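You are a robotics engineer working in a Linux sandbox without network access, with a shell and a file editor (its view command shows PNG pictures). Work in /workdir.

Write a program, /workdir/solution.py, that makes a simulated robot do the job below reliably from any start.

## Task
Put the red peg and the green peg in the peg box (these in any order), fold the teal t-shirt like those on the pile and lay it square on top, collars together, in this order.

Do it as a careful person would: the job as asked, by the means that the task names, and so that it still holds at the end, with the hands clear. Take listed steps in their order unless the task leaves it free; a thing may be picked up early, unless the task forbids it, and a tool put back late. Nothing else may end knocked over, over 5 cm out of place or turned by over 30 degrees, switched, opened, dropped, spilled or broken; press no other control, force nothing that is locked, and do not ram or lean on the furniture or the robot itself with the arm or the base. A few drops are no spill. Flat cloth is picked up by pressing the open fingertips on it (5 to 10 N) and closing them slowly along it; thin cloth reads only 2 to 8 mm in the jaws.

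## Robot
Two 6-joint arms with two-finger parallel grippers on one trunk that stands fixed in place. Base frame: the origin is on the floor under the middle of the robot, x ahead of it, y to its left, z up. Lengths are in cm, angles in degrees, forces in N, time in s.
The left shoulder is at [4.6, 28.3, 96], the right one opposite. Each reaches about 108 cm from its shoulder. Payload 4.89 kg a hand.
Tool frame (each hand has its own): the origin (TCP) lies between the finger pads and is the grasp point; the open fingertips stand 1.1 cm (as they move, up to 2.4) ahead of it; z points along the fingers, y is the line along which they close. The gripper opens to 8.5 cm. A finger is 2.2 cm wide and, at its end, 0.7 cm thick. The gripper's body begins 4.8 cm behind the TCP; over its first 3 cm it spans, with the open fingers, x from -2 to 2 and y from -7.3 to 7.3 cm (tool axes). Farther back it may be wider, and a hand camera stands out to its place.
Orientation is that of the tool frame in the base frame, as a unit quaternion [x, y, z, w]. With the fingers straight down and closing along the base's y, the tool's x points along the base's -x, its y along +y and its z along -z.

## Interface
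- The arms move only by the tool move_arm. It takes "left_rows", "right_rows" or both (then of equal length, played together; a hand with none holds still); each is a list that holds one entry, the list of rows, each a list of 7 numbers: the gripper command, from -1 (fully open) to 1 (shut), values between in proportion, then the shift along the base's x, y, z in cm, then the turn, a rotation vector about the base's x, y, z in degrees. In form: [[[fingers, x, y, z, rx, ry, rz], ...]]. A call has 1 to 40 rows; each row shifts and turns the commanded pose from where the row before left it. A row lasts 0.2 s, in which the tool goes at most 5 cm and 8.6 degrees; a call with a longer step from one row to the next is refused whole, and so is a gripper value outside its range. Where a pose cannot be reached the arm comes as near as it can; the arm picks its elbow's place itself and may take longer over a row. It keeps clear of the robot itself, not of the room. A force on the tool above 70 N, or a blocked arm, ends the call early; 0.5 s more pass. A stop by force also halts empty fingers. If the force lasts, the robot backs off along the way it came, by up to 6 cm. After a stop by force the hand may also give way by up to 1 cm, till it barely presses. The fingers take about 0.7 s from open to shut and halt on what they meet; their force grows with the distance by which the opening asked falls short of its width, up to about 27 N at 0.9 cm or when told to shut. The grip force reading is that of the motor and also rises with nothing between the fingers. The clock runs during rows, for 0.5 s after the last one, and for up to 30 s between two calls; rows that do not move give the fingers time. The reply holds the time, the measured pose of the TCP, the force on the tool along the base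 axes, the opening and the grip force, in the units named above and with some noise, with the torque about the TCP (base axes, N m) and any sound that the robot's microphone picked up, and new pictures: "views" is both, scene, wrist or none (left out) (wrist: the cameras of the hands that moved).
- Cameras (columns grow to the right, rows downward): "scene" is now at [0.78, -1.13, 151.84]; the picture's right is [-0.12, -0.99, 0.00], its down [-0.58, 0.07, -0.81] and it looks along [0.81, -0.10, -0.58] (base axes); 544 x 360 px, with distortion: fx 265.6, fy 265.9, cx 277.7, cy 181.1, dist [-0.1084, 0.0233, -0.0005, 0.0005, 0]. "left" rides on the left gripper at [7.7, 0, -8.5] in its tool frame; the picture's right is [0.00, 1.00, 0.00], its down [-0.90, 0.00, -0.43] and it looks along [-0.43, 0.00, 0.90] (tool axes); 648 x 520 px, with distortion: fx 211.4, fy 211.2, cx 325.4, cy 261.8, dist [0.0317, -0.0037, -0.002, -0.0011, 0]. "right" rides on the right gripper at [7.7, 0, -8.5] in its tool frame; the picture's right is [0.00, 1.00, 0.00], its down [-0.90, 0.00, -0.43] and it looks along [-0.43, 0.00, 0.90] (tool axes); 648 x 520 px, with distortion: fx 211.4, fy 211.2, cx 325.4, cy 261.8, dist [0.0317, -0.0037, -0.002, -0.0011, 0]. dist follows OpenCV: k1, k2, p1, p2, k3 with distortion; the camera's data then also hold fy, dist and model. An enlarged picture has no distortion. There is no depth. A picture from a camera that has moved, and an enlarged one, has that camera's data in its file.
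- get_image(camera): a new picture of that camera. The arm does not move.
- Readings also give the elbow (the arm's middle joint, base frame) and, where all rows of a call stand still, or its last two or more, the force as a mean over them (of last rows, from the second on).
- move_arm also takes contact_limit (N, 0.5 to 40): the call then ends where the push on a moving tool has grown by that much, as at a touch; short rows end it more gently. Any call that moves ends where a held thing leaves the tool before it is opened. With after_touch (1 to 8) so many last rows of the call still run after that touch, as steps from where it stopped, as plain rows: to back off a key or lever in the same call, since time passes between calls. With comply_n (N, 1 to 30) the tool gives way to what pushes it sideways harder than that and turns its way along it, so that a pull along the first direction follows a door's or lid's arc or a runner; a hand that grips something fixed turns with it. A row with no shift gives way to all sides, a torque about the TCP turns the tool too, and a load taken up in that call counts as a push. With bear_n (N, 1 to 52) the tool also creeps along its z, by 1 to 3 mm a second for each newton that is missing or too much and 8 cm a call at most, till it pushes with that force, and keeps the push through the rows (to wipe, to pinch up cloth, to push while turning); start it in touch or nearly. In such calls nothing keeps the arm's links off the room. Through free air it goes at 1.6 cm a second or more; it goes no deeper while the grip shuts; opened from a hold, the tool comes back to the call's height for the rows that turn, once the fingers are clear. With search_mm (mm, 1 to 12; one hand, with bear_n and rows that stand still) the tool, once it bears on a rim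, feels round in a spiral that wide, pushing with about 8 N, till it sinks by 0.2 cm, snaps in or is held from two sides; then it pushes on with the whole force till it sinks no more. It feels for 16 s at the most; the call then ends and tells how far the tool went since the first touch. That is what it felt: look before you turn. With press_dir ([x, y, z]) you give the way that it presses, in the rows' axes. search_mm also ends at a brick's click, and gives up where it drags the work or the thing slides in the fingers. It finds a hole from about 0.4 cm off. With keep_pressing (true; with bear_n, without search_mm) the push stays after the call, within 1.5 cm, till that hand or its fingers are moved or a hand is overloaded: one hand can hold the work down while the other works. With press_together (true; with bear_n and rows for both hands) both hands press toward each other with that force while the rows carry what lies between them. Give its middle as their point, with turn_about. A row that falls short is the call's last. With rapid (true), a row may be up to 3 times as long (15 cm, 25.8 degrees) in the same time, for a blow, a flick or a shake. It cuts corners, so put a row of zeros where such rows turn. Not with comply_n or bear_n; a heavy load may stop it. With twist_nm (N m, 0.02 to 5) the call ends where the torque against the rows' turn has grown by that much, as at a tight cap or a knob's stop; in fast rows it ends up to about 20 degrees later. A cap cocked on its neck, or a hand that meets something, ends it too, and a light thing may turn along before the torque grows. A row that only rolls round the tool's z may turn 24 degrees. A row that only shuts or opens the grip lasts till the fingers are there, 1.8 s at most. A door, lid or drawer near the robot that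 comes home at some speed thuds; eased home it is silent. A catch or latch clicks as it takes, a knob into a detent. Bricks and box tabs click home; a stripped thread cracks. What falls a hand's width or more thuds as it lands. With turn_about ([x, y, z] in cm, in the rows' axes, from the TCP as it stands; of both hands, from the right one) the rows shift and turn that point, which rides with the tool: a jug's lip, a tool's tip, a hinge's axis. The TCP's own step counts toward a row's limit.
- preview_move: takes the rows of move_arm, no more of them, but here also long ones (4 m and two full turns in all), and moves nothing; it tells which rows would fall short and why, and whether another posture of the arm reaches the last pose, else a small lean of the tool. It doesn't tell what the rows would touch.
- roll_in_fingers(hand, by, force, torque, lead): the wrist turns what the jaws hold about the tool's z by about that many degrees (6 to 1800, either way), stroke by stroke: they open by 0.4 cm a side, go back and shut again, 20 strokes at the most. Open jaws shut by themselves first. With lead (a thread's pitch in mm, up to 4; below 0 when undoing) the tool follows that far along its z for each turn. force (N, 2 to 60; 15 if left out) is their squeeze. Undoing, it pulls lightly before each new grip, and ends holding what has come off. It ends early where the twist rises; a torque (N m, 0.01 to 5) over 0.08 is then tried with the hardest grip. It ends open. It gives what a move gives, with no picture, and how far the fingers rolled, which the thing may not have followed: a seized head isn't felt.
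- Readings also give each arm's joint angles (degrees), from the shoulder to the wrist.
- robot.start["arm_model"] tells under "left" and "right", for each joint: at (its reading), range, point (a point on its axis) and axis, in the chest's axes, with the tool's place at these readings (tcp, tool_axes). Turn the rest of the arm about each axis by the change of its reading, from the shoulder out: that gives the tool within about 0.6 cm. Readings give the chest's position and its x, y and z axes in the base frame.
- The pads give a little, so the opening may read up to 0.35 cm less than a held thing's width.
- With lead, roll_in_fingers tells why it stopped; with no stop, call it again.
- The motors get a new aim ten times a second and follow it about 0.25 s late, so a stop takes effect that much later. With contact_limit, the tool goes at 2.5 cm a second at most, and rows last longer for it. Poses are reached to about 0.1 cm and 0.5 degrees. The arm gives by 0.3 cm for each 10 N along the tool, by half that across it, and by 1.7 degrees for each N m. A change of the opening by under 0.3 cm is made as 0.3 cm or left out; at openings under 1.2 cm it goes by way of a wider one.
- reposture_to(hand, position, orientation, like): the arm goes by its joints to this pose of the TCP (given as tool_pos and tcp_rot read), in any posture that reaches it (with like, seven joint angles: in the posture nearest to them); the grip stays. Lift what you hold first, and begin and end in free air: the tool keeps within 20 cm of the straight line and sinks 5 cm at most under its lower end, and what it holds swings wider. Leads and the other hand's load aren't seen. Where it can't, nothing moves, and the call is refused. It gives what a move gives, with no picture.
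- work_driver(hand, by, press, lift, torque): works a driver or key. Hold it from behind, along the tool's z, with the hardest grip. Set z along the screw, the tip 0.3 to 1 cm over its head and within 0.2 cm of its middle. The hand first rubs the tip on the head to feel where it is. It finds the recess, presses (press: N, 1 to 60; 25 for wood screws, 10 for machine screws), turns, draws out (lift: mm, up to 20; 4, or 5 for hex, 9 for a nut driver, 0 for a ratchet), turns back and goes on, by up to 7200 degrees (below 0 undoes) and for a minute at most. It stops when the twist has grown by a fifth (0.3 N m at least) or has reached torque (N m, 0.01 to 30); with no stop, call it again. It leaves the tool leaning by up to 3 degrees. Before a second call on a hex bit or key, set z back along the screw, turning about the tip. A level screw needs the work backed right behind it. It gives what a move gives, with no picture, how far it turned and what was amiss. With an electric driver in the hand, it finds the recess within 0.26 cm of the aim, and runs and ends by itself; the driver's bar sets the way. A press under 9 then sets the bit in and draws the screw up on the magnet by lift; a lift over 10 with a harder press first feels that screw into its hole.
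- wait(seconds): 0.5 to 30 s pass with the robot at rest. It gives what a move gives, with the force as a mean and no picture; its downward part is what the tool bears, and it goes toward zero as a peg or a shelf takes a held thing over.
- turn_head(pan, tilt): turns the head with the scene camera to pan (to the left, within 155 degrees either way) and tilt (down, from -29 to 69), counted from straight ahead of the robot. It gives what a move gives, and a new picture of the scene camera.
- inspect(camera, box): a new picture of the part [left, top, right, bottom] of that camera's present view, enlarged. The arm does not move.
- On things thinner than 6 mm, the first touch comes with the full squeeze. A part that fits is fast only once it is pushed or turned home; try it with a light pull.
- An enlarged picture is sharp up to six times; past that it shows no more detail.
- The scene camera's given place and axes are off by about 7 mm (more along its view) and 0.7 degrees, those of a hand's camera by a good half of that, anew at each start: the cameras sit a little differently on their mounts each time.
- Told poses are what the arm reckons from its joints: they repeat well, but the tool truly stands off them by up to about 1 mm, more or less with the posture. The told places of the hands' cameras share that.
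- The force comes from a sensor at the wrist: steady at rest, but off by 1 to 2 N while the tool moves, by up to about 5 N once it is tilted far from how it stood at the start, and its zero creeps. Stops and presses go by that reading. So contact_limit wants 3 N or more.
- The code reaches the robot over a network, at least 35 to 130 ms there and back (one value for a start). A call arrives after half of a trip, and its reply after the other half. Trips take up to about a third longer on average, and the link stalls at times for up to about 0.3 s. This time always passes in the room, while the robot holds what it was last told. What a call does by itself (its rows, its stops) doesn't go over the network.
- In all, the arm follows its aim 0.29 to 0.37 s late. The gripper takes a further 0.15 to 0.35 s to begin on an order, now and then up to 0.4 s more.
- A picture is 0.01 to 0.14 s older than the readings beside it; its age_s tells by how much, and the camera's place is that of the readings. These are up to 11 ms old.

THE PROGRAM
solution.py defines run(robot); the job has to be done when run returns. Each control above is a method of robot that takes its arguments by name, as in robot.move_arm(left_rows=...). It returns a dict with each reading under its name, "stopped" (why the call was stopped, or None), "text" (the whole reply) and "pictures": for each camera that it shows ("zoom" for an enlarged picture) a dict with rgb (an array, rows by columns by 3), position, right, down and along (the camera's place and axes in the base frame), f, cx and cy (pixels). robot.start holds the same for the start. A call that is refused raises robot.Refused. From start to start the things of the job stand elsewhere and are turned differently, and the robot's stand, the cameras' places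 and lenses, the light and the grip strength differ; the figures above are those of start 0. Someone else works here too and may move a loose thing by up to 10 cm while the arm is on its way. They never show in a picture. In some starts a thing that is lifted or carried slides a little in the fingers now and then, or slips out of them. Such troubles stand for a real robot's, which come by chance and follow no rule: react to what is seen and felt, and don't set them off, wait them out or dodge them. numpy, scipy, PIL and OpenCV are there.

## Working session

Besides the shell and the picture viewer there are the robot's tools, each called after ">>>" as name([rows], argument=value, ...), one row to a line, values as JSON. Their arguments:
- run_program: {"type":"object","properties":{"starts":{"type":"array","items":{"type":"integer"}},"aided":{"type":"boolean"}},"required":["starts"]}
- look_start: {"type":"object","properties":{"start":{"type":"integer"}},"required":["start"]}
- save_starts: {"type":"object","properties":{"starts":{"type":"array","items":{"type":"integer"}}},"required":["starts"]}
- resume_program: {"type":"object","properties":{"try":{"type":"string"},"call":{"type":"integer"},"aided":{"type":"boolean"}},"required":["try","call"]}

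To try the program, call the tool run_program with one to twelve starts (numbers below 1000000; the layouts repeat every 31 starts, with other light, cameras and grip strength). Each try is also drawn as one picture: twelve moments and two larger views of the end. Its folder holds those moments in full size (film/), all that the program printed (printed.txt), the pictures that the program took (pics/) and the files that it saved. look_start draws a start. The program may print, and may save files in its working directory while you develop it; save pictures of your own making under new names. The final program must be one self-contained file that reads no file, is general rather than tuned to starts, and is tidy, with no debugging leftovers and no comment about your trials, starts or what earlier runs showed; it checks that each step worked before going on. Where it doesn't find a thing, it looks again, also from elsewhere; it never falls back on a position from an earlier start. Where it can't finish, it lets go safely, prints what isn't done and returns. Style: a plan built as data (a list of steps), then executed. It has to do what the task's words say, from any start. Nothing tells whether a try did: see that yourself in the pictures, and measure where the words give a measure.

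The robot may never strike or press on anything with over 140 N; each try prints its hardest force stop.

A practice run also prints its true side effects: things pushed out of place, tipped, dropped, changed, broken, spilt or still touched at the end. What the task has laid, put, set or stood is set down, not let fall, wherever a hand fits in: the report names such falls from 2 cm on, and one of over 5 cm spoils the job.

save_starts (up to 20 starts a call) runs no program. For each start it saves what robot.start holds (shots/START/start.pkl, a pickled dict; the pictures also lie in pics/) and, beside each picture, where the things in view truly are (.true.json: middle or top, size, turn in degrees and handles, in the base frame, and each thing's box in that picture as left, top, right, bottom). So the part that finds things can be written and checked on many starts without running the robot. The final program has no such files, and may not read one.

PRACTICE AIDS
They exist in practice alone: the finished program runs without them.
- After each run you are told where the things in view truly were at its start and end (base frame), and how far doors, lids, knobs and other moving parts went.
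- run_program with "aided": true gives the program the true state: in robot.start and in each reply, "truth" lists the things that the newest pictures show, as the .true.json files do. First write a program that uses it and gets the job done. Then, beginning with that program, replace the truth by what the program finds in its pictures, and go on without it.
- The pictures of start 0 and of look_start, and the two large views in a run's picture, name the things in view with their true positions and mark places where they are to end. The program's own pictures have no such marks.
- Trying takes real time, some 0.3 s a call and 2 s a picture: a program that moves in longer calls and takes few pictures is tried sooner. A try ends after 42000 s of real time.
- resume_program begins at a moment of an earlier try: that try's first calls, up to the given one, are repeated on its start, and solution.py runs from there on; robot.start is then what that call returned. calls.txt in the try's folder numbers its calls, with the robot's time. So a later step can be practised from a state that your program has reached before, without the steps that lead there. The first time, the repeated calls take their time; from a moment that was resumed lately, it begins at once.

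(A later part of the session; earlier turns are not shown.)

```bash
cd /workdir/dev; ls -la; cat build.sh; cat p1_base.py
```

```text
total 292
drwxr-xr-x 2 agent agent  4096 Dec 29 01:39 .
drwxr-xr-x 8 agent agent  4096 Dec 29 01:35 ..
-rw-r--r-- 1 agent agent  2581 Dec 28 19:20 base0.py
-rwxr-xr-x 1 agent agent   251 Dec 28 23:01 build.sh
-rw-r--r-- 1 agent agent  1474 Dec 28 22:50 cam.py
-rw-r--r-- 1 agent agent  2615 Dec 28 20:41 chain.py
-rw-r--r-- 1 agent agent  1865 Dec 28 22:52 col.py
-rw-r--r-- 1 agent agent 60118 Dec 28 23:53 core.py
-rw-r--r-- 1 agent agent   919 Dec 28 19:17 e1.py
-rw-r--r-- 1 agent agent  1187 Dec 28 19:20 e2.py
-rw-r--r-- 1 agent agent   363 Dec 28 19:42 e3.py
-rw-r--r-- 1 agent agent  4097 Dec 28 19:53 e4.py
-rw-r--r-- 1 agent agent  9686 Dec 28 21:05 e5.py
-rw-r--r-- 1 agent agent  3245 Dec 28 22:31 e6.py
-rw-r--r-- 1 agent agent    43 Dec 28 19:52 fs.txt
-rw-r--r-- 1 agent agent  6693 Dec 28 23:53 hooks.py
-rw-r--r-- 1 agent agent  1925 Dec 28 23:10 k.py
-rw-r--r-- 1 agent agent   262 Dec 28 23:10 keys.py
-rw-r--r-- 1 agent agent  2393 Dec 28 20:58 lay.py
-rw-r--r-- 1 agent agent   259 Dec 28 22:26 lg.py
-rw-r--r-- 1 agent agent  8213 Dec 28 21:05 lib.py
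-rw-r--r-- 1 agent agent  8839 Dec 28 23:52 mock.py
-rw-r--r-- 1 agent agent  2292 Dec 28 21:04 mock0.py
-rwxr-xr-x 1 agent agent   345 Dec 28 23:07 mockall.sh
-rw-r--r-- 1 agent agent   301 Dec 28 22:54 o1.txt
-rw-r--r-- 1 agent agent   301 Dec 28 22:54 o2.txt
-rw-r--r-- 1 agent agent  1326 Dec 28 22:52 opt.py
-rw-r--r-- 1 agent agent 10635 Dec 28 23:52 p1_base.py
-rw-r--r-- 1 agent agent  9732 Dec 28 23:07 p2_vision.py
-rw-r--r-- 1 agent agent 39751 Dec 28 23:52 p3_job.py
-rw-r--r-- 1 agent agent  1013 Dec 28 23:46 sh2.py
-rw-r--r-- 1 agent agent   588 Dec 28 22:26 sheet.py
-rw-r--r-- 1 agent agent  1254 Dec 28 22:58 t_vis.py
-rw-r--r-- 1 agent agent   357 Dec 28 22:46 tab.py
-rw-r--r-- 1 agent agent   619 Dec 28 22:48 tv.py
-rw-r--r-- 1 agent agent  1360 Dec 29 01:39 tv2.py
-rw-r--r-- 1 agent agent   339 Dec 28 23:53 v1.py
-rw-r--r-- 1 agent agent  2264 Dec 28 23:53 x.py
#!/bin/bash
# build.sh [extra.py]: development build;  build.sh final: clean build
cd /workdir/dev; cat p1_base.py p2_vision.py p3_job.py > core.py
if [ "$1" = final ]; then cp core.py ../solution.py; else cat core.py hooks.py $1 > ../solution.py; fi
"""Put two pegs in their box, fold a t-shirt and lay it on the pile of folded ones.

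The shirt is taken by a corner, stretched along its diagonal to bring out the shoulders, shaken out
face down and folded on the table.  Laying it on the pile takes both hands, so the pile is slid to
where both reach and is pushed back to its place afterwards.  Lengths are in cm, angles in degrees.
"""
from collections import Counter, namedtuple

import cv2
import numpy as np
from scipy import ndimage, optimize
from scipy.spatial.transform import Rotation

HANDS = ('left', 'right')
SIDE = {'left': 1, 'right': -1}
OTHER = {'left': 'right', 'right': 'left'}
UP = np.array([0.0, 0.0, 1.0])
OPEN = 8.5

USUAL_TABLE_HEIGHT = 75.0
WOOD = (0.26, -0.42)        # log(red / green) and log(blue / green) of a wooden top
PEG_THICKNESS = 1.6
BOX_HEIGHT = 3.5
PILE_HEIGHT = 6.2

# The shirt's pattern: t runs from the collar to the hem, s across.
SHIRT_LENGTH = 46.4
BODY_HALF_WIDTH = 17.0
CORNER_HOLD = 50.0
HEM_HOLD = 15.4
SHOULDER_HOLD = 13.5
COLLAR_EDGE = [(4.6, -14.4), (0.0, -6.0), (1.5, -3.0), (2.0, 0.0), (1.5, 3.0), (0.0, 6.0), (4.6, 14.4)]
HEM_EDGE = [(14.0, -17.0), (0.0, -17.0), (0.0, 17.0), (14.0, 17.0)]

# The shake: (ahead of the farthest point, height) of the fingertips, one row each.
SHAKE = [(-11, 47), (-12, 46), (-27, 46), (-41, 46), (-28, 52), (-15, 46), (-2, 46), (-5, 52),
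         (-1, 39), (0, 24), (0, 10), (-1, 5)]


class Trouble(Exception):
    """A step did not work."""


# ---------------------------------------------------------------- geometry

def vec(*values):
    return np.array(values, float)


def heading(az):
    return vec(np.cos(np.radians(az)), np.sin(np.radians(az)), 0)


def azimuth(v):
    return float(np.degrees(np.arctan2(v[1], v[0])))


def wrap(angle, period=360):
    return (angle + period / 2) % period - period / 2


def gap(p, q):
    return float(np.hypot(p[0] - q[0], p[1] - q[1]))


def level(p, z):
    return vec(p[0], p[1], z)


def turn(axis, angle):
    return Rotation.from_rotvec(axis * angle, degrees=True)


class Frame:
    """A place on the table and a direction."""

    def __init__(self, origin, az):
        self.origin, self.az = np.array(origin, float), az
        self.x, self.y = heading(az), heading(az + 90)

    def at(self, ahead=0.0, left=0.0, up=0.0):
        return self.origin + ahead * self.x + left * self.y + up * UP

    def local(self, points):
        shift = np.asarray(points)[..., :2] - self.origin[:2]
        return np.stack([shift @ self.x[:2], shift @ self.y[:2]], -1)

    def moved(self, ahead=0.0, left=0.0, angle=0.0):
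        return Frame(self.at(ahead, left), self.az + angle)


class Rect(Frame):
    """A rectangle round its frame's origin."""

    def __init__(self, origin, az, length, width):
        super().__init__(origin, az)
        self.length, self.width = length, width

    def corners(self):
        return np.array([self.at(a * self.length / 2, b * self.width / 2)
                         for a, b in ((1, 1), (-1, 1), (-1, -1), (1, -1))])

    def placed(self, origin, az):
        return Rect(origin, az, self.length, self.width)

    def facing(self, az):
        """The same rectangle, with the one of its four directions that lies nearest to az."""
        quarters = round(wrap(az - self.az) / 90)
        size = (self.width, self.length) if quarters % 2 else (self.length, self.width)
        return Rect(self.origin, wrap(self.az + 90 * quarters), *size)


def collar_edge(s):
    return float(np.interp(s, [p[1] for p in COLLAR_EDGE], [p[0] for p in COLLAR_EDGE]))


# ---------------------------------------------------------------- arms

def tool(yaw, tilt=0.0, towards=None):
    """Fingers down and closing across yaw, their tips then swung by tilt towards a direction."""
    towards = yaw if towards is None else towards
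    return turn(heading(towards - 90), tilt) * turn(UP, yaw) * Rotation.from_quat([0, 1, 0, 0])


def tip_lead(opening):
    """How far the fingertips stand ahead of the grasp point."""
    return 2.4 - 1.3 * (opening / OPEN) ** 2.2


def corner_drop(rot):
    """How far a leaning fingertip's lower corner lies under its middle."""
    return 1.1 * abs(rot.as_matrix()[2, 0])


def arm_base(hand):
    return vec(6, 42 * SIDE[hand], 96)


def outward(hand, point):
    return azimuth(point - arm_base(hand))


def nearest_hand(point):
    return min(HANDS, key=lambda hand: gap(point, arm_base(hand)))


def margins(hand, tip, rot):
    """What the arm has to spare at this fingertip pose: in its stretch and in its joints' ranges."""
    upper, fore = 42.5, 39.2
    x_axis, _, z_axis = rot.as_matrix().T
    wrist = tip - 26.6 * z_axis - arm_base(hand)
    pan = azimuth(wrist) + SIDE[hand] * np.degrees(np.arcsin(13.4 / max(np.hypot(*wrist[:2]), 13.5)))
    link = np.cross(z_axis, heading(pan + 90))
    link /= max(np.linalg.norm(link), 1e-9)
    out, up = (wrist - 10 * link) @ heading(pan), (wrist - 10 * link)[2]
    span = np.hypot(out, up)
    elbow = np.arccos(np.clip((span ** 2 - upper ** 2 - fore ** 2) / (2 * upper * fore), -1, 1))
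    shoulder = np.arctan2(out, up) - np.arctan2(fore * np.sin(elbow), upper + fore * np.cos(elbow))
    pitch = shoulder + elbow + np.arctan2(link[2], link @ heading(pan))
    roll = np.arctan2(z_axis @ np.cross(link, x_axis), -link @ x_axis)
    spare = vec(112, 150, 273, 175) - np.degrees([shoulder, elbow, pitch, abs(roll)])
    return 81.5 - span, spare.min() / 3


def slack(hand, tip, rot):
    return min(margins(hand, tip, rot))


def stretched(hand, tip, rot):
    """This orientation, leaned outward as far as the arm's length calls for."""
    for tilt in range(0, 80):
        leaned = turn(heading(outward(hand, tip) - 90), tilt) * rot
        if margins(hand, tip, leaned)[0] > 0.6:
            return leaned
    return rot


def least_tilt(poses, least=0, most=34):
    """The smallest tilt at which all of poses(tilt), as (hand, tip, rot), can be reached; else None."""
    for tilt in np.arange(least, most + 1, 2.0):
        if all(slack(*pose) > 0.8 for pose in poses(tilt)):
            return tilt
    return None


def natural_yaw(hand, point, axis):
    """The direction along an axis that points away from the arm."""
    away = outward(hand, point) - 10 * SIDE[hand]
    return away + wrap(axis - away, 180)


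def upright(hand, points, axis, least=0, most=34):
    """An orientation that closes across the axis, with level fingertips, and reaches all points."""
    yaw = natural_yaw(hand, points[0], axis)
    tilt = least_tilt(lambda t: [(hand, p, tool(yaw, t)) for p in points], least, most)
    return None if tilt is None else tool(yaw, tilt)


def pair(frame, ahead, up, width, tilt=0.0, lean=0.0):
    """Both hands side by side, closing along the frame, tilted forward and leaning apart."""
    return {hand: (frame.at(ahead, SIDE[hand] * width / 2, up),
                   turn(frame.x, -SIDE[hand] * lean) * tool(frame.az - 90 * SIDE[hand], tilt, frame.az))
            for hand in HANDS}


def listed(key):
    return [(hand, *key[hand][:2]) for hand in HANDS if hand in key]


def jaws(opening, hands=HANDS, rows=1):
    return dict({hand: (None, None, opening) for hand in hands}, rows=rows)


def pause(rows=1):
    return {'rows': rows}


class Arms:
    """Moves the fingertips through keys: {hand: (tip, rot, opening), 'rows': at least, 'step': cm a row}.

    What a key leaves out stays as it is.
    """

    def __init__(self, robot):
        self.robot, self.reading = robot, robot.start
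        self.opening = {hand: robot.start[hand + '_opening'] for hand in HANDS}

    def rot(self, hand):
        return Rotation.from_quat(self.reading[hand + '_tcp_rot'])

    def tip(self, hand):
        return vec(*self.reading[hand + '_tool_pos']) + tip_lead(self.opening[hand]) * self.rot(hand).apply(UP)

    def width(self, hand):
        return self.reading[hand + '_opening']

    def holds(self, hand):
        return self.opening[hand] == 0 and self.width(hand) > 0.08

    def rows(self, keys):
        hands = [hand for hand in HANDS if any(hand in key for key in keys)]
        rows = {hand: [] for hand in hands}
        state = {hand: (self.tip(hand), self.rot(hand), self.opening[hand]) for hand in hands}
        for key in keys:
            count, step, legs = key.get('rows', 1), key.get('step', 4.9), {}
            for hand in hands:
                tip0, rot0, open0 = state[hand]
                asked = (*key.get(hand, ()), None, None, None)
                tip, rot, opening = (old if new is None else new for new, old in zip(asked, state[hand]))
                rot = stretched(hand, tip, rot)
                shift = tip - tip_lead(opening) * rot.apply(UP) - tip0 + tip_lead(open0) * rot0.apply(UP)
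                twist = (rot * rot0.inv()).as_rotvec(degrees=True)
                legs[hand], state[hand] = (open0, opening, shift, twist), (tip, rot, opening)
                count = max(count, int(np.ceil(np.linalg.norm(shift) / step)),
                            int(np.ceil(np.linalg.norm(twist) / (1.7 * max(step, 5)))))
            for hand, (open0, opening, shift, twist) in legs.items():
                for width in np.linspace(open0, opening, count + 1)[1:]:
                    grip = np.clip(1 - 2 * width / OPEN, -1, 1)
                    rows[hand].append([float(x) for x in (grip, *shift / count, *twist / count)])
        return rows, state

    def move(self, *keys, feel=None):
        """Play the keys.  With feel (N) the move may end at a touch; tells whether it did."""
        rows, goal = self.rows(keys)
        options = {'contact_limit': feel} if feel else {}
        if any(key.get('step', 0) > 5 for key in keys):
            options['rapid'] = True
        for first in range(0, len(next(iter(rows.values()))), 40):
            part = {hand + '_rows': [own[first:first + 40]] for hand, own in rows.items()}
            self.reading = self.robot.move_arm(**part, **options)
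            if self.reading['stopped']:
                break
        before = dict(self.opening)
        self.opening.update({hand: goal[hand][2] for hand in goal})
        missed = any(np.linalg.norm(self.tip(hand) - goal[hand][0]) > 2.5 for hand in goal)
        if self.reading['stopped'] or missed:
            for hand in goal:
                shut = self.width(hand) < 2.2 and 0 in (before[hand], goal[hand][2])
                self.opening[hand] = 0 if shut else self.width(hand)
            if not (feel and self.reading['stopped']):
                raise Trouble(self.reading['stopped'] or 'an arm fell short of its aim')
        return bool(self.reading['stopped'])
```

```bash
cd /workdir/dev; cat p2_vision.py
```

```text
# ---------------------------------------------------------------- pictures

def project(picture, points):
    shift = points - np.asarray(picture['position'])
    depth = shift @ np.asarray(picture['along'])
    x, y = (shift @ np.asarray(picture[axis]) / np.maximum(depth, 1e-3) for axis in ('right', 'down'))
    r2 = np.minimum(x * x + y * y, 10)
    if picture.get('dist') is not None:
        k1, k2, p1, p2, k3 = picture['dist']
        gain = 1 + k1 * r2 + k2 * r2 ** 2 + k3 * r2 ** 3
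        x, y = (x * gain + 2 * p1 * x * y + p2 * (r2 + 2 * x * x),
                y * gain + p1 * (r2 + 2 * y * y) + 2 * p2 * x * y)
    pixels = np.stack([picture['f'] * x + picture['cx'], picture.get('fy', picture['f']) * y + picture['cy']], -1)
    pixels[(depth <= 0) | (r2 > 4.5)] = -1000
    return pixels.astype(np.float32)


def chroma(rgb):
    logs = np.log(rgb.astype(np.float32) + 4)
    return np.stack([logs[..., 0] - logs[..., 1], logs[..., 2] - logs[..., 1], logs[..., 1]], -1)


def disc(radius):
    size = 2 * int(round(radius)) + 1
    return cv2.getStructuringElement(cv2.MORPH_ELLIPSE, (size, size))


class Top:
    """A picture redrawn from above at one height, and sorted into colours measured against the table's."""

    def __init__(self, picture, centre, z, half=45, scale=4):
        self.scale, self.z, self.eye = scale, z, np.asarray(picture['position'])
        self.corner = vec(centre[0], centre[1]) - half + 0.5 / scale
        steps = np.arange(int(2 * half * scale)) / scale
        self.grid = np.stack(np.meshgrid(self.corner[0] + steps, self.corner[1] + steps, indexing='ij'), -1)
        pixels = project(picture, np.dstack([self.grid, np.full(self.grid.shape[:2], z)]))
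        rgb = cv2.GaussianBlur(np.ascontiguousarray(picture['rgb']), (3, 3), 0.7)
        inside = ((pixels > 1) & (pixels < vec(rgb.shape[1], rgb.shape[0]) - 2)).all(-1)
        inside[[0, -1]] = inside[:, [0, -1]] = False
        sample = chroma(rgb[::4, ::4]).reshape(-1, 3)
        wood = sample[(np.abs(sample[:, :2] - WOOD) < 0.12).all(-1)]
        wood = np.median(wood, 0) if len(wood) > 50 else vec(*WOOD, 4.8)
        a, b, light = np.moveaxis(chroma(cv2.remap(rgb, pixels, None, cv2.INTER_LINEAR)) - wood, -1, 0)
        grey = (a > -0.42) & (a < -0.09) & (b > 0.17) & (b < 0.6)
        self.seen = inside & ~self.grown(self.cleaned(grey & (light < -0.95), 0.5), 0.8)
        self.table = inside & (np.abs(a) < 0.12) & (np.abs(b) < 0.14)
        self.blue = inside & (a < -0.3) & (b > 0.66)
        self.teal = inside & (a < -0.4) & (b > 0.2) & (b < 0.66) & (b < 0.1 - 0.85 * a) & (light > -1.3)
        self.red = inside & (a > 0.28) & (b > -0.15)
        self.green = inside & (a < -0.33) & (b < 0.12)
        self.white = inside & grey & (light > -0.5)

    def grown(self, mask, radius):
        return cv2.dilate(mask.astype(np.uint8), disc(radius * self.scale)) > 0

    def cleaned(self, mask, radius):
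        return cv2.morphologyEx(mask.astype(np.uint8), cv2.MORPH_OPEN, disc(radius * self.scale)) > 0

    def closed(self, mask, radius):
        return ndimage.binary_fill_holes(~self.cleaned(~mask, radius))

    def area(self, mask):
        return mask.sum() / self.scale ** 2

    def blobs(self, mask, least, most):
        labels, _ = ndimage.label(mask)
        areas = np.bincount(labels.ravel()) / self.scale ** 2
        return [labels == i for i in np.argsort(-areas) if i and least <= areas[i] <= most][:12]

    def rim_share(self, blob, mask):
        rim = self.grown(blob, 2.2) & ~self.grown(blob, 1.0) & self.seen
        return mask[rim].mean() if rim.any() else 0.0

    def contour(self, blob):
        line = max(cv2.findContours(blob.astype(np.uint8), cv2.RETR_EXTERNAL, cv2.CHAIN_APPROX_NONE)[0], key=len)
        return line[:, 0, ::-1] / self.scale + self.corner

    def rect(self, blob, z):
        (x, y), (length, width), az = cv2.minAreaRect(self.contour(blob).astype(np.float32))
        return Rect((x, y, z), az, length + 1 / self.scale, width + 1 / self.scale)

    def read(self, field, points):
        cells = (points - self.corner) * self.scale
        return ndimage.map_coordinates(field, [cells[..., 0], cells[..., 1]], order=1, mode='nearest')

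    def fit(self, blob, line, guesses, z, usable=None):
        """Lay a line (the blob on its right) on the blob's edge; gives its frame and the mean misfit."""
        inward = ndimage.distance_transform_edt(blob) - ndimage.distance_transform_edt(~blob) - blob + 0.5
        inward /= self.scale
        weight = (self.seen if usable is None else self.seen & usable).astype(float)
        points, normals = sampled(line)
        offsets = vec(0, 1.5, -1.5)[:, None]
        probes = points + offsets[..., None] * normals

        def misfit(poses):
            x, y, angle = (poses[..., i, None, None] for i in range(3))
            cos, sin = np.cos(angle / 15), np.sin(angle / 15)
            places = np.stack([x + cos * probes[..., 0] - sin * probes[..., 1],
                               y + sin * probes[..., 0] + cos * probes[..., 1]], -1)
            errors = np.minimum(np.abs(self.read(inward, places) - 0.9 * offsets), 1.5)
            counts = self.read(weight, places)
            hidden = 1 - counts.mean((-1, -2))
            return (errors * counts).mean((-1, -2)) + 0.4 * hidden + 3 * np.maximum(hidden - 0.45, 0)

        starts = np.array([[*guess.origin[:2], 15 * np.radians(guess.az)] for guess in guesses])
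        simplex = np.vstack([np.zeros(3), 0.8 * np.eye(3)])
        best = min((optimize.minimize(misfit, start, method='Nelder-Mead',
                                      options={'xatol': 0.05, 'fatol': 0.003, 'initial_simplex': start + simplex})
                    for start in starts[np.argsort(misfit(starts))[:5]]), key=lambda result: result.fun)
        return Frame((*best.x[:2], z), wrap(np.degrees(best.x[2] / 15))), float(best.fun)


def sampled(line):
    """Points about 1 cm apart along a line, and the normals to its right."""
    points, normals = [], []
    for start, end in zip(np.array(line[:-1]), np.array(line[1:])):
        length = np.linalg.norm(end - start)
        count = max(int(round(length)), 1)
        points += [start + (end - start) * (i + 0.5) / count for i in range(count)]
        normals += [vec(end[1] - start[1], start[0] - end[0]) / length] * count
    return np.array(points), np.array(normals)


def rect_line(rect):
    a, b = rect.length / 2, rect.width / 2
    return [(-a, -b), (-a, b), (a, b), (a, -b), (-a, -b)]


def shirt_line(half_width):
    """The outline of the flat shirt without its sleeves, or with its sides folded in to a half width."""
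    collar = [(collar_edge(s), s) for s in np.linspace(-1, 1, 21) * min(half_width, 14.4)]
    return collar + [(20, half_width), (SHIRT_LENGTH, half_width), (SHIRT_LENGTH, -half_width),
                     (20, -half_width), collar[0]]


def see_shirt(top):
    cloth = top.cleaned(top.teal, 0.5)
    blobs = [blob for blob in top.blobs(cloth, 60, 6000) if top.rim_share(blob, top.table | top.white) > 0.4]
    blobs.sort(key=lambda blob: top.rim_share(blob, top.table) < 0.25)
    if not blobs:
        return None
    print_patch = top.grown(top.red, 0.6) & top.closed(blobs[0], 5) & ~top.table
    return ndimage.binary_fill_holes(blobs[0] | print_patch)


def see_box(top, z):
    blobs = [blob for blob in top.blobs(top.closed(top.blue, 0.7), 70, 330) if top.rim_share(blob, top.table) > 0.4]
    return top.rect(blobs[0], z) if blobs else None


def see_pile(top, z):
    """The top shirt of the pile, pointing from its print to its collar."""
    for blob in top.blobs(top.cleaned(top.closed(top.cleaned(top.white, 0.4) | top.red, 0.6), 2), 280, 800):
        if top.rim_share(blob, top.table) > 0.3 and top.area(blob & top.red) > 5:
            rect = top.rect(blob, z)
            return rect.facing(azimuth(rect.origin[:2] - top.grid[blob & top.red].mean(0)))
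    return None


def see_peg(top, colour, z):
    found = []
    for blob in top.blobs(~top.cleaned(~getattr(top, colour), 0.4), 2.5, 32):
        points = top.grid[blob]
        axis = np.linalg.eigh(np.cov(points.T))[1][:, 1]
        spans = Frame(points.mean(0), azimuth(axis)).local(points)
        (near, right), (far, left) = np.percentile(spans, [1, 99], axis=0)
        bare = top.rim_share(blob, top.table | top.blue | top.green | top.red)
        if 4 < far - near < 11 and left - right < 5 and top.rim_share(blob, top.white) < 0.25:
            middle = points.mean(0) + axis * (near + far) / 2
            found.append((bare - 0.1 * abs(far - near - 7), Frame((*middle, z), azimuth(axis))))
    return max(found, key=lambda item: item[0])[1] if found else None


def see_edge(top, near):
    """The table's edge on the robot's side, as a frame abreast of a point on the table, facing inward."""
    table = max(top.blobs(top.cleaned(top.closed(top.table, 0.8), 1), 500, 1e5), key=np.sum, default=None)
    if table is None:
        return None
    points = top.contour(table)
    points = points[top.read(top.grown(~top.seen, 1.5).astype(float), points) == 0] - near[:2]
    best = (0, None, None)
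    for az in azimuth(near) + np.arange(-70, 70, 0.5):
        depths = points @ heading(az)[:2]
        counts, bins = np.histogram(depths, np.arange(-60, -2, 0.5))
        counts = counts[1:] + counts[:-1]
        if counts.max() > best[0]:
            best = (counts.max(), az, np.abs(depths - bins[counts.argmax() + 1]) < 0.7)
    if best[0] < 25 * top.scale:
        return None
    inliers = points[best[2]]
    az = best[1] + wrap(azimuth(np.linalg.eigh(np.cov(inliers.T))[1][:, 0]) - best[1], 180)
    return Frame(level(near, top.z) + heading(az) * (inliers.mean(0) @ heading(az)[:2]), az)
```

```bash
cd /workdir/dev; wc p3_job.py; sed -n 1,420p p3_job.py
```

```text
  765  4566 39751 p3_job.py


# ---------------------------------------------------------------- the job

Push = namedtuple('Push', 'cost hand path end')


def pushes(pile, home):
    """The pushes within reach that take the pile towards its place, each against one of its sides."""
    twist, found = wrap(home.az - pile.az), []
    for quarter in range(4):
        face = pile.facing(pile.az + 90 * quarter)
        halfway = face.moved(0, 0, twist / 2)
        ahead, left = halfway.local(home.origin)
        ahead = max(ahead, 0.1)
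        left = np.clip(left, -0.5 * ahead, 0.5 * ahead)
        end = halfway.moved(ahead, left, twist / 2)
        back, aside = -face.length / 2 - 1.3, -face.length / 2 * left / ahead
        stations = [(face, back - 4), (face, back), (end, back), (end, back - 4)]
        for hand in HANDS:
            yaw = natural_yaw(hand, face.at(back), face.az) - face.az

            def path(lean):
                tips = [(frame.at(along, aside, 1.0 + lean / 25), frame.az) for frame, along in stations]
                return [(tip, turn(heading(outward(hand, tip) - 90), lean) * tool(az + yaw, 18, az)) for tip, az in tips]

            lean = least_tilt(lambda lean: [(hand, *pose) for pose in path(lean)], most=14)
            if lean is not None:
                cost = gap(end.origin, home.origin) + 0.03 * lean + 0.003 * gap(end.origin, arm_base(hand))
                found.append(Push(cost, hand, path(lean), pile.placed(end.origin, home.az)))
    return found


class Job:
    """The steps of the job, and what they know of the table."""

    def __init__(self, robot):
        self.robot, self.arms = robot, Arms(robot)
        self.z = USUAL_TABLE_HEIGHT
        self.table = None           # on the near edge, facing inward
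        self.table_span = None      # how far the table runs to the right and to the left of that frame
        self.lane = None            # on the near edge, in the middle of the work area
        self.places = {}            # where each thing was last seen
        self.box_home = self.pile_home = self.pile = None
        self.pile_height = PILE_HEIGHT
        self.rider = None           # outline of the laid shirt in the pile's frame
        self.fold_width = self.fold_length = None
        self.first_side = 1         # on which side of the heap the first corner is taken
        self.shirt = None           # at the collar, facing the hem
        self.outline = None         # the shirt's points in that frame
        self.packet = None          # the folded shirt, facing its collar

    # ------------------------------------------------------------ moving about

    def above(self, point, height):
        return level(point, self.z + height)

    def travel(self, goals, clear=12.0):
        """Go to {hand: (tip, rot, opening)} through free air, by way of a height that clears the things."""
        arms, rise, halfway, over = self.arms, {}, {}, {}
        for hand, (tip, rot, *_) in goals.items():
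            start = arms.tip(hand)
            if start[2] < self.z + clear:
                rise[hand] = (self.above(start, clear),)
            over[hand] = (level(tip, max(tip[2], self.z + clear)), *goals[hand][1:])
            if (rot * arms.rot(hand).inv()).magnitude() > np.radians(110):
                middle = (level(start, max(start[2], self.z + clear)) + over[hand][0]) / 2
                halfway[hand] = (middle, tool(outward(hand, middle)))
        down = {hand: goal for hand, goal in goals.items() if goal[0][2] < self.z + clear}
        arms.move(*[dict(key, step=step) for key, step in ((rise, 4.9), (halfway, 10), (over, 10), (down, 4.9)) if key],
                  pause())

    def parked(self, hand):
        return vec(45, 52 * SIDE[hand], self.z + 31), tool(-20 * SIDE[hand]), OPEN

    def alone(self, hand, pose):
        """Goals for one hand, with the other out of its way unless it is holding something."""
        other = OTHER[hand]
        busy = self.arms.holds(other) or gap(self.arms.tip(other), self.parked(other)[0]) < 2
        return {hand: pose} if busy else {hand: pose, other: self.parked(other)}

    def park(self):
        self.travel({hand: self.parked(hand) for hand in HANDS})

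    def touch(self, hand, depth):
        """Go down till the fingertips touch; gives their height."""
        arms = self.arms
        if not arms.move({hand: (arms.tip(hand) - depth * UP,), 'step': 0.5}, feel=4):
            raise Trouble('felt nothing under the fingers')
        return arms.tip(hand)[2] - corner_drop(arms.rot(hand))

    # ------------------------------------------------------------ looking

    def picture(self, camera):
        return self.robot.get_image(camera=camera)['pictures'][camera]

    def view(self, point, height=26.0, back=0.0, tilt=0.0, hand=None, az=None):
        """A picture from a hand that stands over a point, or that far back from it."""
        hand = hand or nearest_hand(point)
        az = outward(hand, point) if az is None else az
        tip = self.above(point - back * heading(az), height)
        for _ in range(20):
            if slack(hand, tip, tool(az, tilt)) > 0.8:
                break
            tip = tip - heading(outward(hand, tip))
        self.travel(self.alone(hand, (tip, tool(az, tilt), OPEN)))
        return self.picture(hand)

    def detect(self, thing, picture, centre, half, scale=4):
        if thing == 'box':
            return see_box(Top(picture, centre, self.z + BOX_HEIGHT, half, scale), self.z)
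        if thing == 'pile':
            return see_pile(Top(picture, centre, self.z + self.pile_height - 1, half, scale), self.z)
        top = Top(picture, centre, self.z + PEG_THICKNESS / 2, half, scale)
        if thing == 'shirt':
            blob = see_shirt(top)
            return None if blob is None else Frame((*top.grid[blob].mean(0), self.z), 0)
        return see_peg(top, thing, self.z)

    def glance(self, pan):
        """Look over the table with the head and note what shows."""
        picture = self.robot.turn_head(pan=pan, tilt=40)['pictures']['scene']
        centre = self.places.get('shirt', 90 * heading(pan))
        for thing in ('shirt', 'box', 'pile', 'red', 'green'):
            found = self.detect(thing, picture, centre, 65, 3)
            if found:
                self.places[thing] = found.origin
        return picture

    def find(self, thing):
        """See a thing from close above; if it isn't where it was, search with the head and the hands."""
        shirt = self.places['shirt']
        searches = [None, 0, shirt, shirt + 25 * self.table.y, shirt - 25 * self.table.y, 30, -30]
        for search in searches:
            if isinstance(search, int):
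                self.park()
                self.glance(search)
            elif search is not None:
                found = self.detect(thing, self.view(search, 36, 10), search, 55, 3)
                if not found:
                    continue
                self.places[thing] = found.origin
            for _ in range(2):
                place = self.places.get(thing)
                if place is None:
                    break
                height, back = (30, -2) if thing == 'pile' else (22, -3)
                found = self.detect(thing, self.view(place, height, back), place, 30)
                if not found:
                    break
                self.places[thing] = found.origin
                if gap(found.origin, place) < 5:
                    return found
        raise Trouble(f'cannot find the {thing}' + (' peg' if thing in ('red', 'green') else ''))

    def look_at_lane(self, ahead, height=38.0, left=0.0):
        """The shirt from above: the top view and the shirt's patch in it."""
        spot = self.lane.at(ahead, left)
        for hand in sorted(HANDS, key=lambda hand: gap(spot, arm_base(hand))):
            top = Top(self.view(spot, height, 0, 12, hand, self.lane.az), self.lane.at(22, left), self.z + 0.5)
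            blob = see_shirt(top)
            if blob is not None:
                self.places['shirt'] = vec(*top.grid[blob].mean(0), self.z)
                return top, blob
        self.park()
        self.glance(0)
        raise Trouble('cannot see the shirt')

    def survey(self):
        self.park()
        for pan in (0, -30, 30):
            self.glance(pan)
            if len(self.places) == 5:
                break
        if 'shirt' not in self.places:
            raise Trouble('cannot find the shirt')
        heap = self.places['shirt']
        scene = self.glance(round(azimuth(heap)))
        for back in (12, 22, 4):
            picture = self.view(heap, 34, back)
            self.table = see_edge(Top(picture, heap, self.z, 55, 3), heap)
            if self.table:
                break
        else:
            raise Trouble("cannot find the table's edge")
        self.feel_table(Top(picture, heap, self.z, 55, 3))
        self.table = see_edge(Top(picture, heap, self.z, 55, 3), heap) or self.table
        self.table.origin[2] = self.z
        top = Top(scene, heap, self.z, 90, 2)
        bare = self.table.local(top.grid[max(top.blobs(top.cleaned(top.table, 2), 500, 1e5), key=np.sum)])
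        self.table_span = np.percentile(bare[np.abs(bare[:, 0] - 22) < 14, 1], [0.3, 99.7])
        self.lane = self.table

    def feel_table(self, top):
        free = ndimage.distance_transform_edt(top.table) / top.scale
        spot = top.grid.reshape(-1, 2)[np.argmax(np.minimum(free, 7) - 0.05 * np.linalg.norm(top.grid, axis=-1))]
        spot = self.above(spot, 8)
        hand = nearest_hand(spot)
        self.travel(self.alone(hand, (spot, tool(outward(hand, spot)), 3.2)))
        self.z = self.touch(hand, 18)

    # ------------------------------------------------------------ pegs

    def stow_peg(self, colour):
        for _ in range(7):
            box, peg = self.find('box'), self.find(colour)
            if (np.abs(box.local(peg.origin)) < vec(box.length, box.width) / 2 - 1.5).all():
                return
            hand, tilt, relay = self.plan_carry(peg, box)
            try:
                if self.take_peg(hand, colour, peg, tilt):
                    self.carry_peg(hand, colour, box, tilt, relay)
            except Trouble:
                self.let_go()
        raise Trouble(f'the {colour} peg does not get into the box')

    def plan_carry(self, peg, box):
        """The hand and its tilt, and a spot to hand the peg on if no hand reaches both it and the box."""
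        def tilt_for(hand, goal, axis):
            return least_tilt(lambda t: [(hand, self.above(p, h), tool(natural_yaw(hand, p, az), t))
                                         for p, az in ((peg.origin, peg.az), (goal, axis)) for h in (0.5, 9)], most=28)

        def towards_box(hand):
            return box.facing(outward(hand, box.origin)).az

        ways = [(tilt_for(hand, box.origin + 2 * heading(outward(hand, box.origin)), towards_box(hand)), hand, None)
                for hand in HANDS]
        if all(way[0] is None for way in ways):
            relay = self.table.moved(5.5, self.table.local(self.places['shirt'])[1], 90)
            ways = [(tilt_for(hand, relay.origin, relay.az), hand, relay) for hand in HANDS]
        ways = [way for way in ways if way[0] is not None]
        if not ways:
            raise Trouble('a peg is out of reach')
        tilt, hand, relay = min(ways, key=lambda way: (way[0], gap(peg.origin, arm_base(way[1]))))
        return hand, tilt, relay

    def take_peg(self, hand, colour, peg, tilt):
        arms = self.arms
        rot = tool(natural_yaw(hand, peg.origin, peg.az), tilt)
        self.travel(self.alone(hand, (self.above(peg.origin, 0.5) - 6 * rot.apply(UP), rot, 4.6)))
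        now = self.detect(colour, self.picture(hand), peg.origin, 16, 6)
        if not now or gap(now.origin, peg.origin) > 2 or abs(wrap(now.az - peg.az, 180)) > 20:
            return False
        rot = turn(UP, wrap(now.az - peg.az, 180)) * rot
        grip = self.above(now.origin, 0.35 + corner_drop(rot))
        arms.move({hand: (grip - 3.5 * rot.apply(UP), rot)})
        if arms.move({hand: (grip,), 'step': 0.5}, feel=8) and arms.tip(hand)[2] > grip[2] + 0.6:
            return False
        arms.move(jaws(0, [hand], 2), pause())
        if not 0.5 < arms.width(hand) < 2.6:
            arms.move(jaws(4.6, [hand]))
            return False
        return True

    def carry_peg(self, hand, colour, box, tilt, relay):
        arms = self.arms
        goal = relay or box.facing(outward(hand, box.origin))
        rot = tool(natural_yaw(hand, goal.origin, goal.az), tilt)
        heap = self.table.local(self.places['shirt'])[1]
        keys = [{hand: (self.above(arms.tip(hand), 5),)}]
        if not relay and (self.table.local(arms.tip(hand))[1] - heap) * (self.table.local(goal.origin)[1] - heap) < 0:
            keys.append({hand: (self.table.at(7, heap, 5.5),)})
        hover = self.above(goal.origin, 5 if relay else 9)
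        arms.move(*keys, {hand: (hover + (0 if relay else 1) * heading(azimuth(hover)), rot)}, pause())
        spot, floor = goal.origin, 0.0
        if not relay:
            picture = self.picture(hand)
            now = self.detect('box', picture, box.origin, 24)
            if now and gap(now.origin, box.origin) > 3:
                self.places['box'] = now.origin
                return self.carry_peg(hand, colour, now, tilt, None)
            spot, floor = goal.at(0, 2.0 if colour == 'red' else -2.0), 0.4
        self.places[colour] = spot
        low = self.above(spot, floor + 0.4 + corner_drop(rot))
        arms.move({hand: (low + 5 * UP,)})
        if arms.move({hand: (low,), 'step': 0.5}, feel=5) and arms.tip(hand)[2] > low[2] + 2.2:
            arms.move({hand: (low + 8 * UP,)})
            raise Trouble('the peg struck something')
        arms.move(jaws(2.9, [hand]), pause(), {hand: (low + 8 * UP,)})

    # ------------------------------------------------------------ making room

    def lane_slack(self, lane):
        """What the arms have to spare at the farthest poses of the folding, if it is done in this lane."""
        poses = listed(pair(lane, 32, 46, 2 * SHOULDER_HOLD, 55)) + listed(pair(lane, 27, 1, 15, 0, 34))
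        poses += listed(pair(lane.moved(0, -24), 19, 8, 15, 0, 34))
        flaps = [max(min(slack(hand, lane.at(34, side * s, 1), tool(lane.az, 34)) for s in (5.8, 16)) for hand in HANDS)
                 for side in (1, -1)]
        return min(*flaps, *(slack(*pose) for pose in poses))

    def make_room(self):
        table = self.table
        box, pile = self.find('box'), self.find('pile')
        self.fold_width = self.fold_width or pile.width + 0.6
        self.fold_length = self.fold_length or pile.length + 1.0
        box_side, pile_side = table.local(box.corners())[:, 1].min(), table.local(pile.corners())[:, 1].max()
        box_room = self.table_span[1] - table.local(box.origin)[1] - 9
        pile_room = table.local(pile.origin)[1] - self.table_span[0] - 14

        def shifts(left):
            return max(left + 24.5 - box_side, 0), max(pile_side - left + 26, 0)

        def merit(left):
            box_shift, pile_shift = shifts(left)
            excess = max(box_shift - box_room, 0) + max(pile_shift - pile_room, 0)
            return min(self.lane_slack(table.moved(0, left)), 2.5) - excess - 0.02 * box_shift - 0.06 * pile_shift

        left = max(np.arange(-40.0, 40.0), key=lambda v: merit(v) - 0.005 * abs(2 * v - box_side - pile_side))
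        self.lane = table.moved(0, left)
        box_shift, pile_shift = shifts(left)
        if pile_shift > 1.5:
            self.slide_pile(Frame(pile.origin - min(pile_shift + 1, pile_room) * table.y, pile.az))
        if box_shift > 1.5:
            self.box_home = self.box_home or box
            self.move_box(Frame(box.origin + min(box_shift + 1, box_room) * table.y, box.az))

    def move_box(self, goal):
        """Take the box by a wall and set it down at the goal."""
        arms = self.arms
        for _ in range(4):
            box = self.find('box').facing(goal.az)
            if gap(box.origin, goal.origin) < 1.5 and abs(wrap(box.az - goal.az)) < 8:
                return
            hand, ways = nearest_hand((box.origin + goal.origin) / 2), []
            for a, b in ((1, 0), (0, 1), (-1, 0), (0, -1)):
                wall = (a * (box.length / 2 - 0.4), b * (box.width / 2 - 0.4), 2.2)
                rot = upright(hand, [box.at(*wall), goal.at(*wall)], box.az + 90 * abs(a), most=26)
                if rot is not None:
                    ways.append((gap(box.at(*wall), arm_base(hand)) - 100 * rot.apply(-UP)[2], wall, rot))
            if not ways:
                raise Trouble('the box is out of reach')
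            _, wall, rot = min(ways, key=lambda way: way[0])
            self.travel(self.alone(hand, (box.at(*wall) + 3.5 * UP, rot, 3.4)))
            if arms.move({hand: (box.at(*wall),), 'step': 0.5}, feel=6):
                continue
            arms.move(jaws(0, [hand], 2), pause())
            try:
                if arms.holds(hand):
                    self.places['box'] = goal.origin
                    arms.move({hand: (goal.at(*wall) + 0.1 * UP, turn(UP, wrap(goal.az - box.az)) * rot), 'step': 2}, pause())
            except Trouble:
                self.places['box'] = level(arms.tip(hand), self.z)
            arms.move(jaws(3, [hand]), pause())
        raise Trouble('the box does not go where it should')

    def restore_box(self):
        if self.box_home:
            self.move_box(self.box_home)
            self.box_home = None

    # ------------------------------------------------------------ the pile

    def track_pile(self, expected):
        """The pile's frame, from the outline of the uppermost shirt over the table."""
        z = self.z + self.pile_height + (-1 if self.rider is None else 1)
        self.places['pile'] = expected.origin
        for height, back in ((32, -2), (38, 8)):
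            top = Top(self.view(expected.origin, height, back), expected.origin, z, 32)
            shrink = (top.z - self.z) / (top.eye[2] - self.z)
            below = top.grid + (top.grid - top.eye[:2]) * shrink / (1 - shrink)
            ahead, left = np.moveaxis(self.table.local(below), -1, 0)
            usable = (ahead > 1) & (left > self.table_span[0] + 3)
            if self.rider is None:
                cloth = top.cleaned(top.closed(top.cleaned(top.white & usable, 0.4) | top.red, 0.6), 2)
                blob = min(top.blobs(cloth, 150, 900), key=lambda blob: gap(top.grid[blob].mean(0), expected.origin),
                           default=None)
                line = rect_line(self.pile_home)
            else:
                blob, line, usable = see_shirt(top), self.rider, None
            if blob is not None:
                guesses = [Frame(origin, expected.az + angle) for angle in (-20, -10, 0, 10, 20)
                           for origin in (expected.origin, top.grid[blob].mean(0))]
                found, misfit = top.fit(blob, line, guesses, self.z, usable)
                if misfit < 0.8:
                    self.places['pile'] = found.origin
                    return self.pile_home.placed(found.origin, found.az)
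        raise Trouble('cannot make out the pile')

    def slide_pile(self, goal):
        """Press on the bare pile and draw it along."""
        arms = self.arms
        if self.pile_home is None:
            self.pile_home = self.pile = self.find('pile')
        for _ in range(4):
            pile = self.pile = self.track_pile(self.pile)
            if gap(pile.origin, goal.origin) < 1.8 and abs(wrap(pile.az - goal.az)) < 6:
                return
            hand = nearest_hand((pile.origin + goal.origin) / 2)
            rot = upright(hand, [pile.at(0, 0, 9), goal.at(0, 0, 6)], pile.az)
            if rot is None:
                raise Trouble('the pile is out of reach')
            self.travel(self.alone(hand, (pile.at(0, 0, self.pile_height + 2.5), rot, 8.0)))
            self.pile_height = self.touch(hand, 6) - self.z
            press = arms.tip(hand) - 0.65 * UP
            self.pile = pile.placed(goal.origin, goal.az)
            arms.move({hand: (press,)}, pause(),
                      {hand: (level(goal.origin, press[2]), turn(UP, wrap(goal.az - pile.az)) * rot), 'step': 1.6}, pause())
        raise Trouble('the pile does not slide')

    def fetch_pile(self):
        """Bring the pile beside the folded shirt, as far in on the table as both hands can still lay it."""
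        side = self.lane.local(self.packet.corners())[:, 1].min() - self.fold_width / 2 - 3.5
        for ahead in np.arange(14.0, 5.0, -1):
            goal = self.lane.moved(ahead, side)
            if least_tilt(lambda lean: listed(pair(goal, 12, self.pile_height + 2, 15, 0, lean)), 14, 26):
                break
        self.slide_pile(goal)

    def restore_pile(self):
        """Push the pile back by its sides, with the fingers spread so that it keeps its direction."""
        home = self.pile_home
        if home is None:
            return
        for attempt in range(8):
            pile = self.pile = self.track_pile(self.pile)
            if gap(pile.origin, home.origin) < 1.2 + 0.3 * attempt and abs(wrap(home.az - pile.az)) < 5 + attempt:
                return
            ways = pushes(pile, home)
            if not ways:
                raise Trouble('the pile is out of reach')
```

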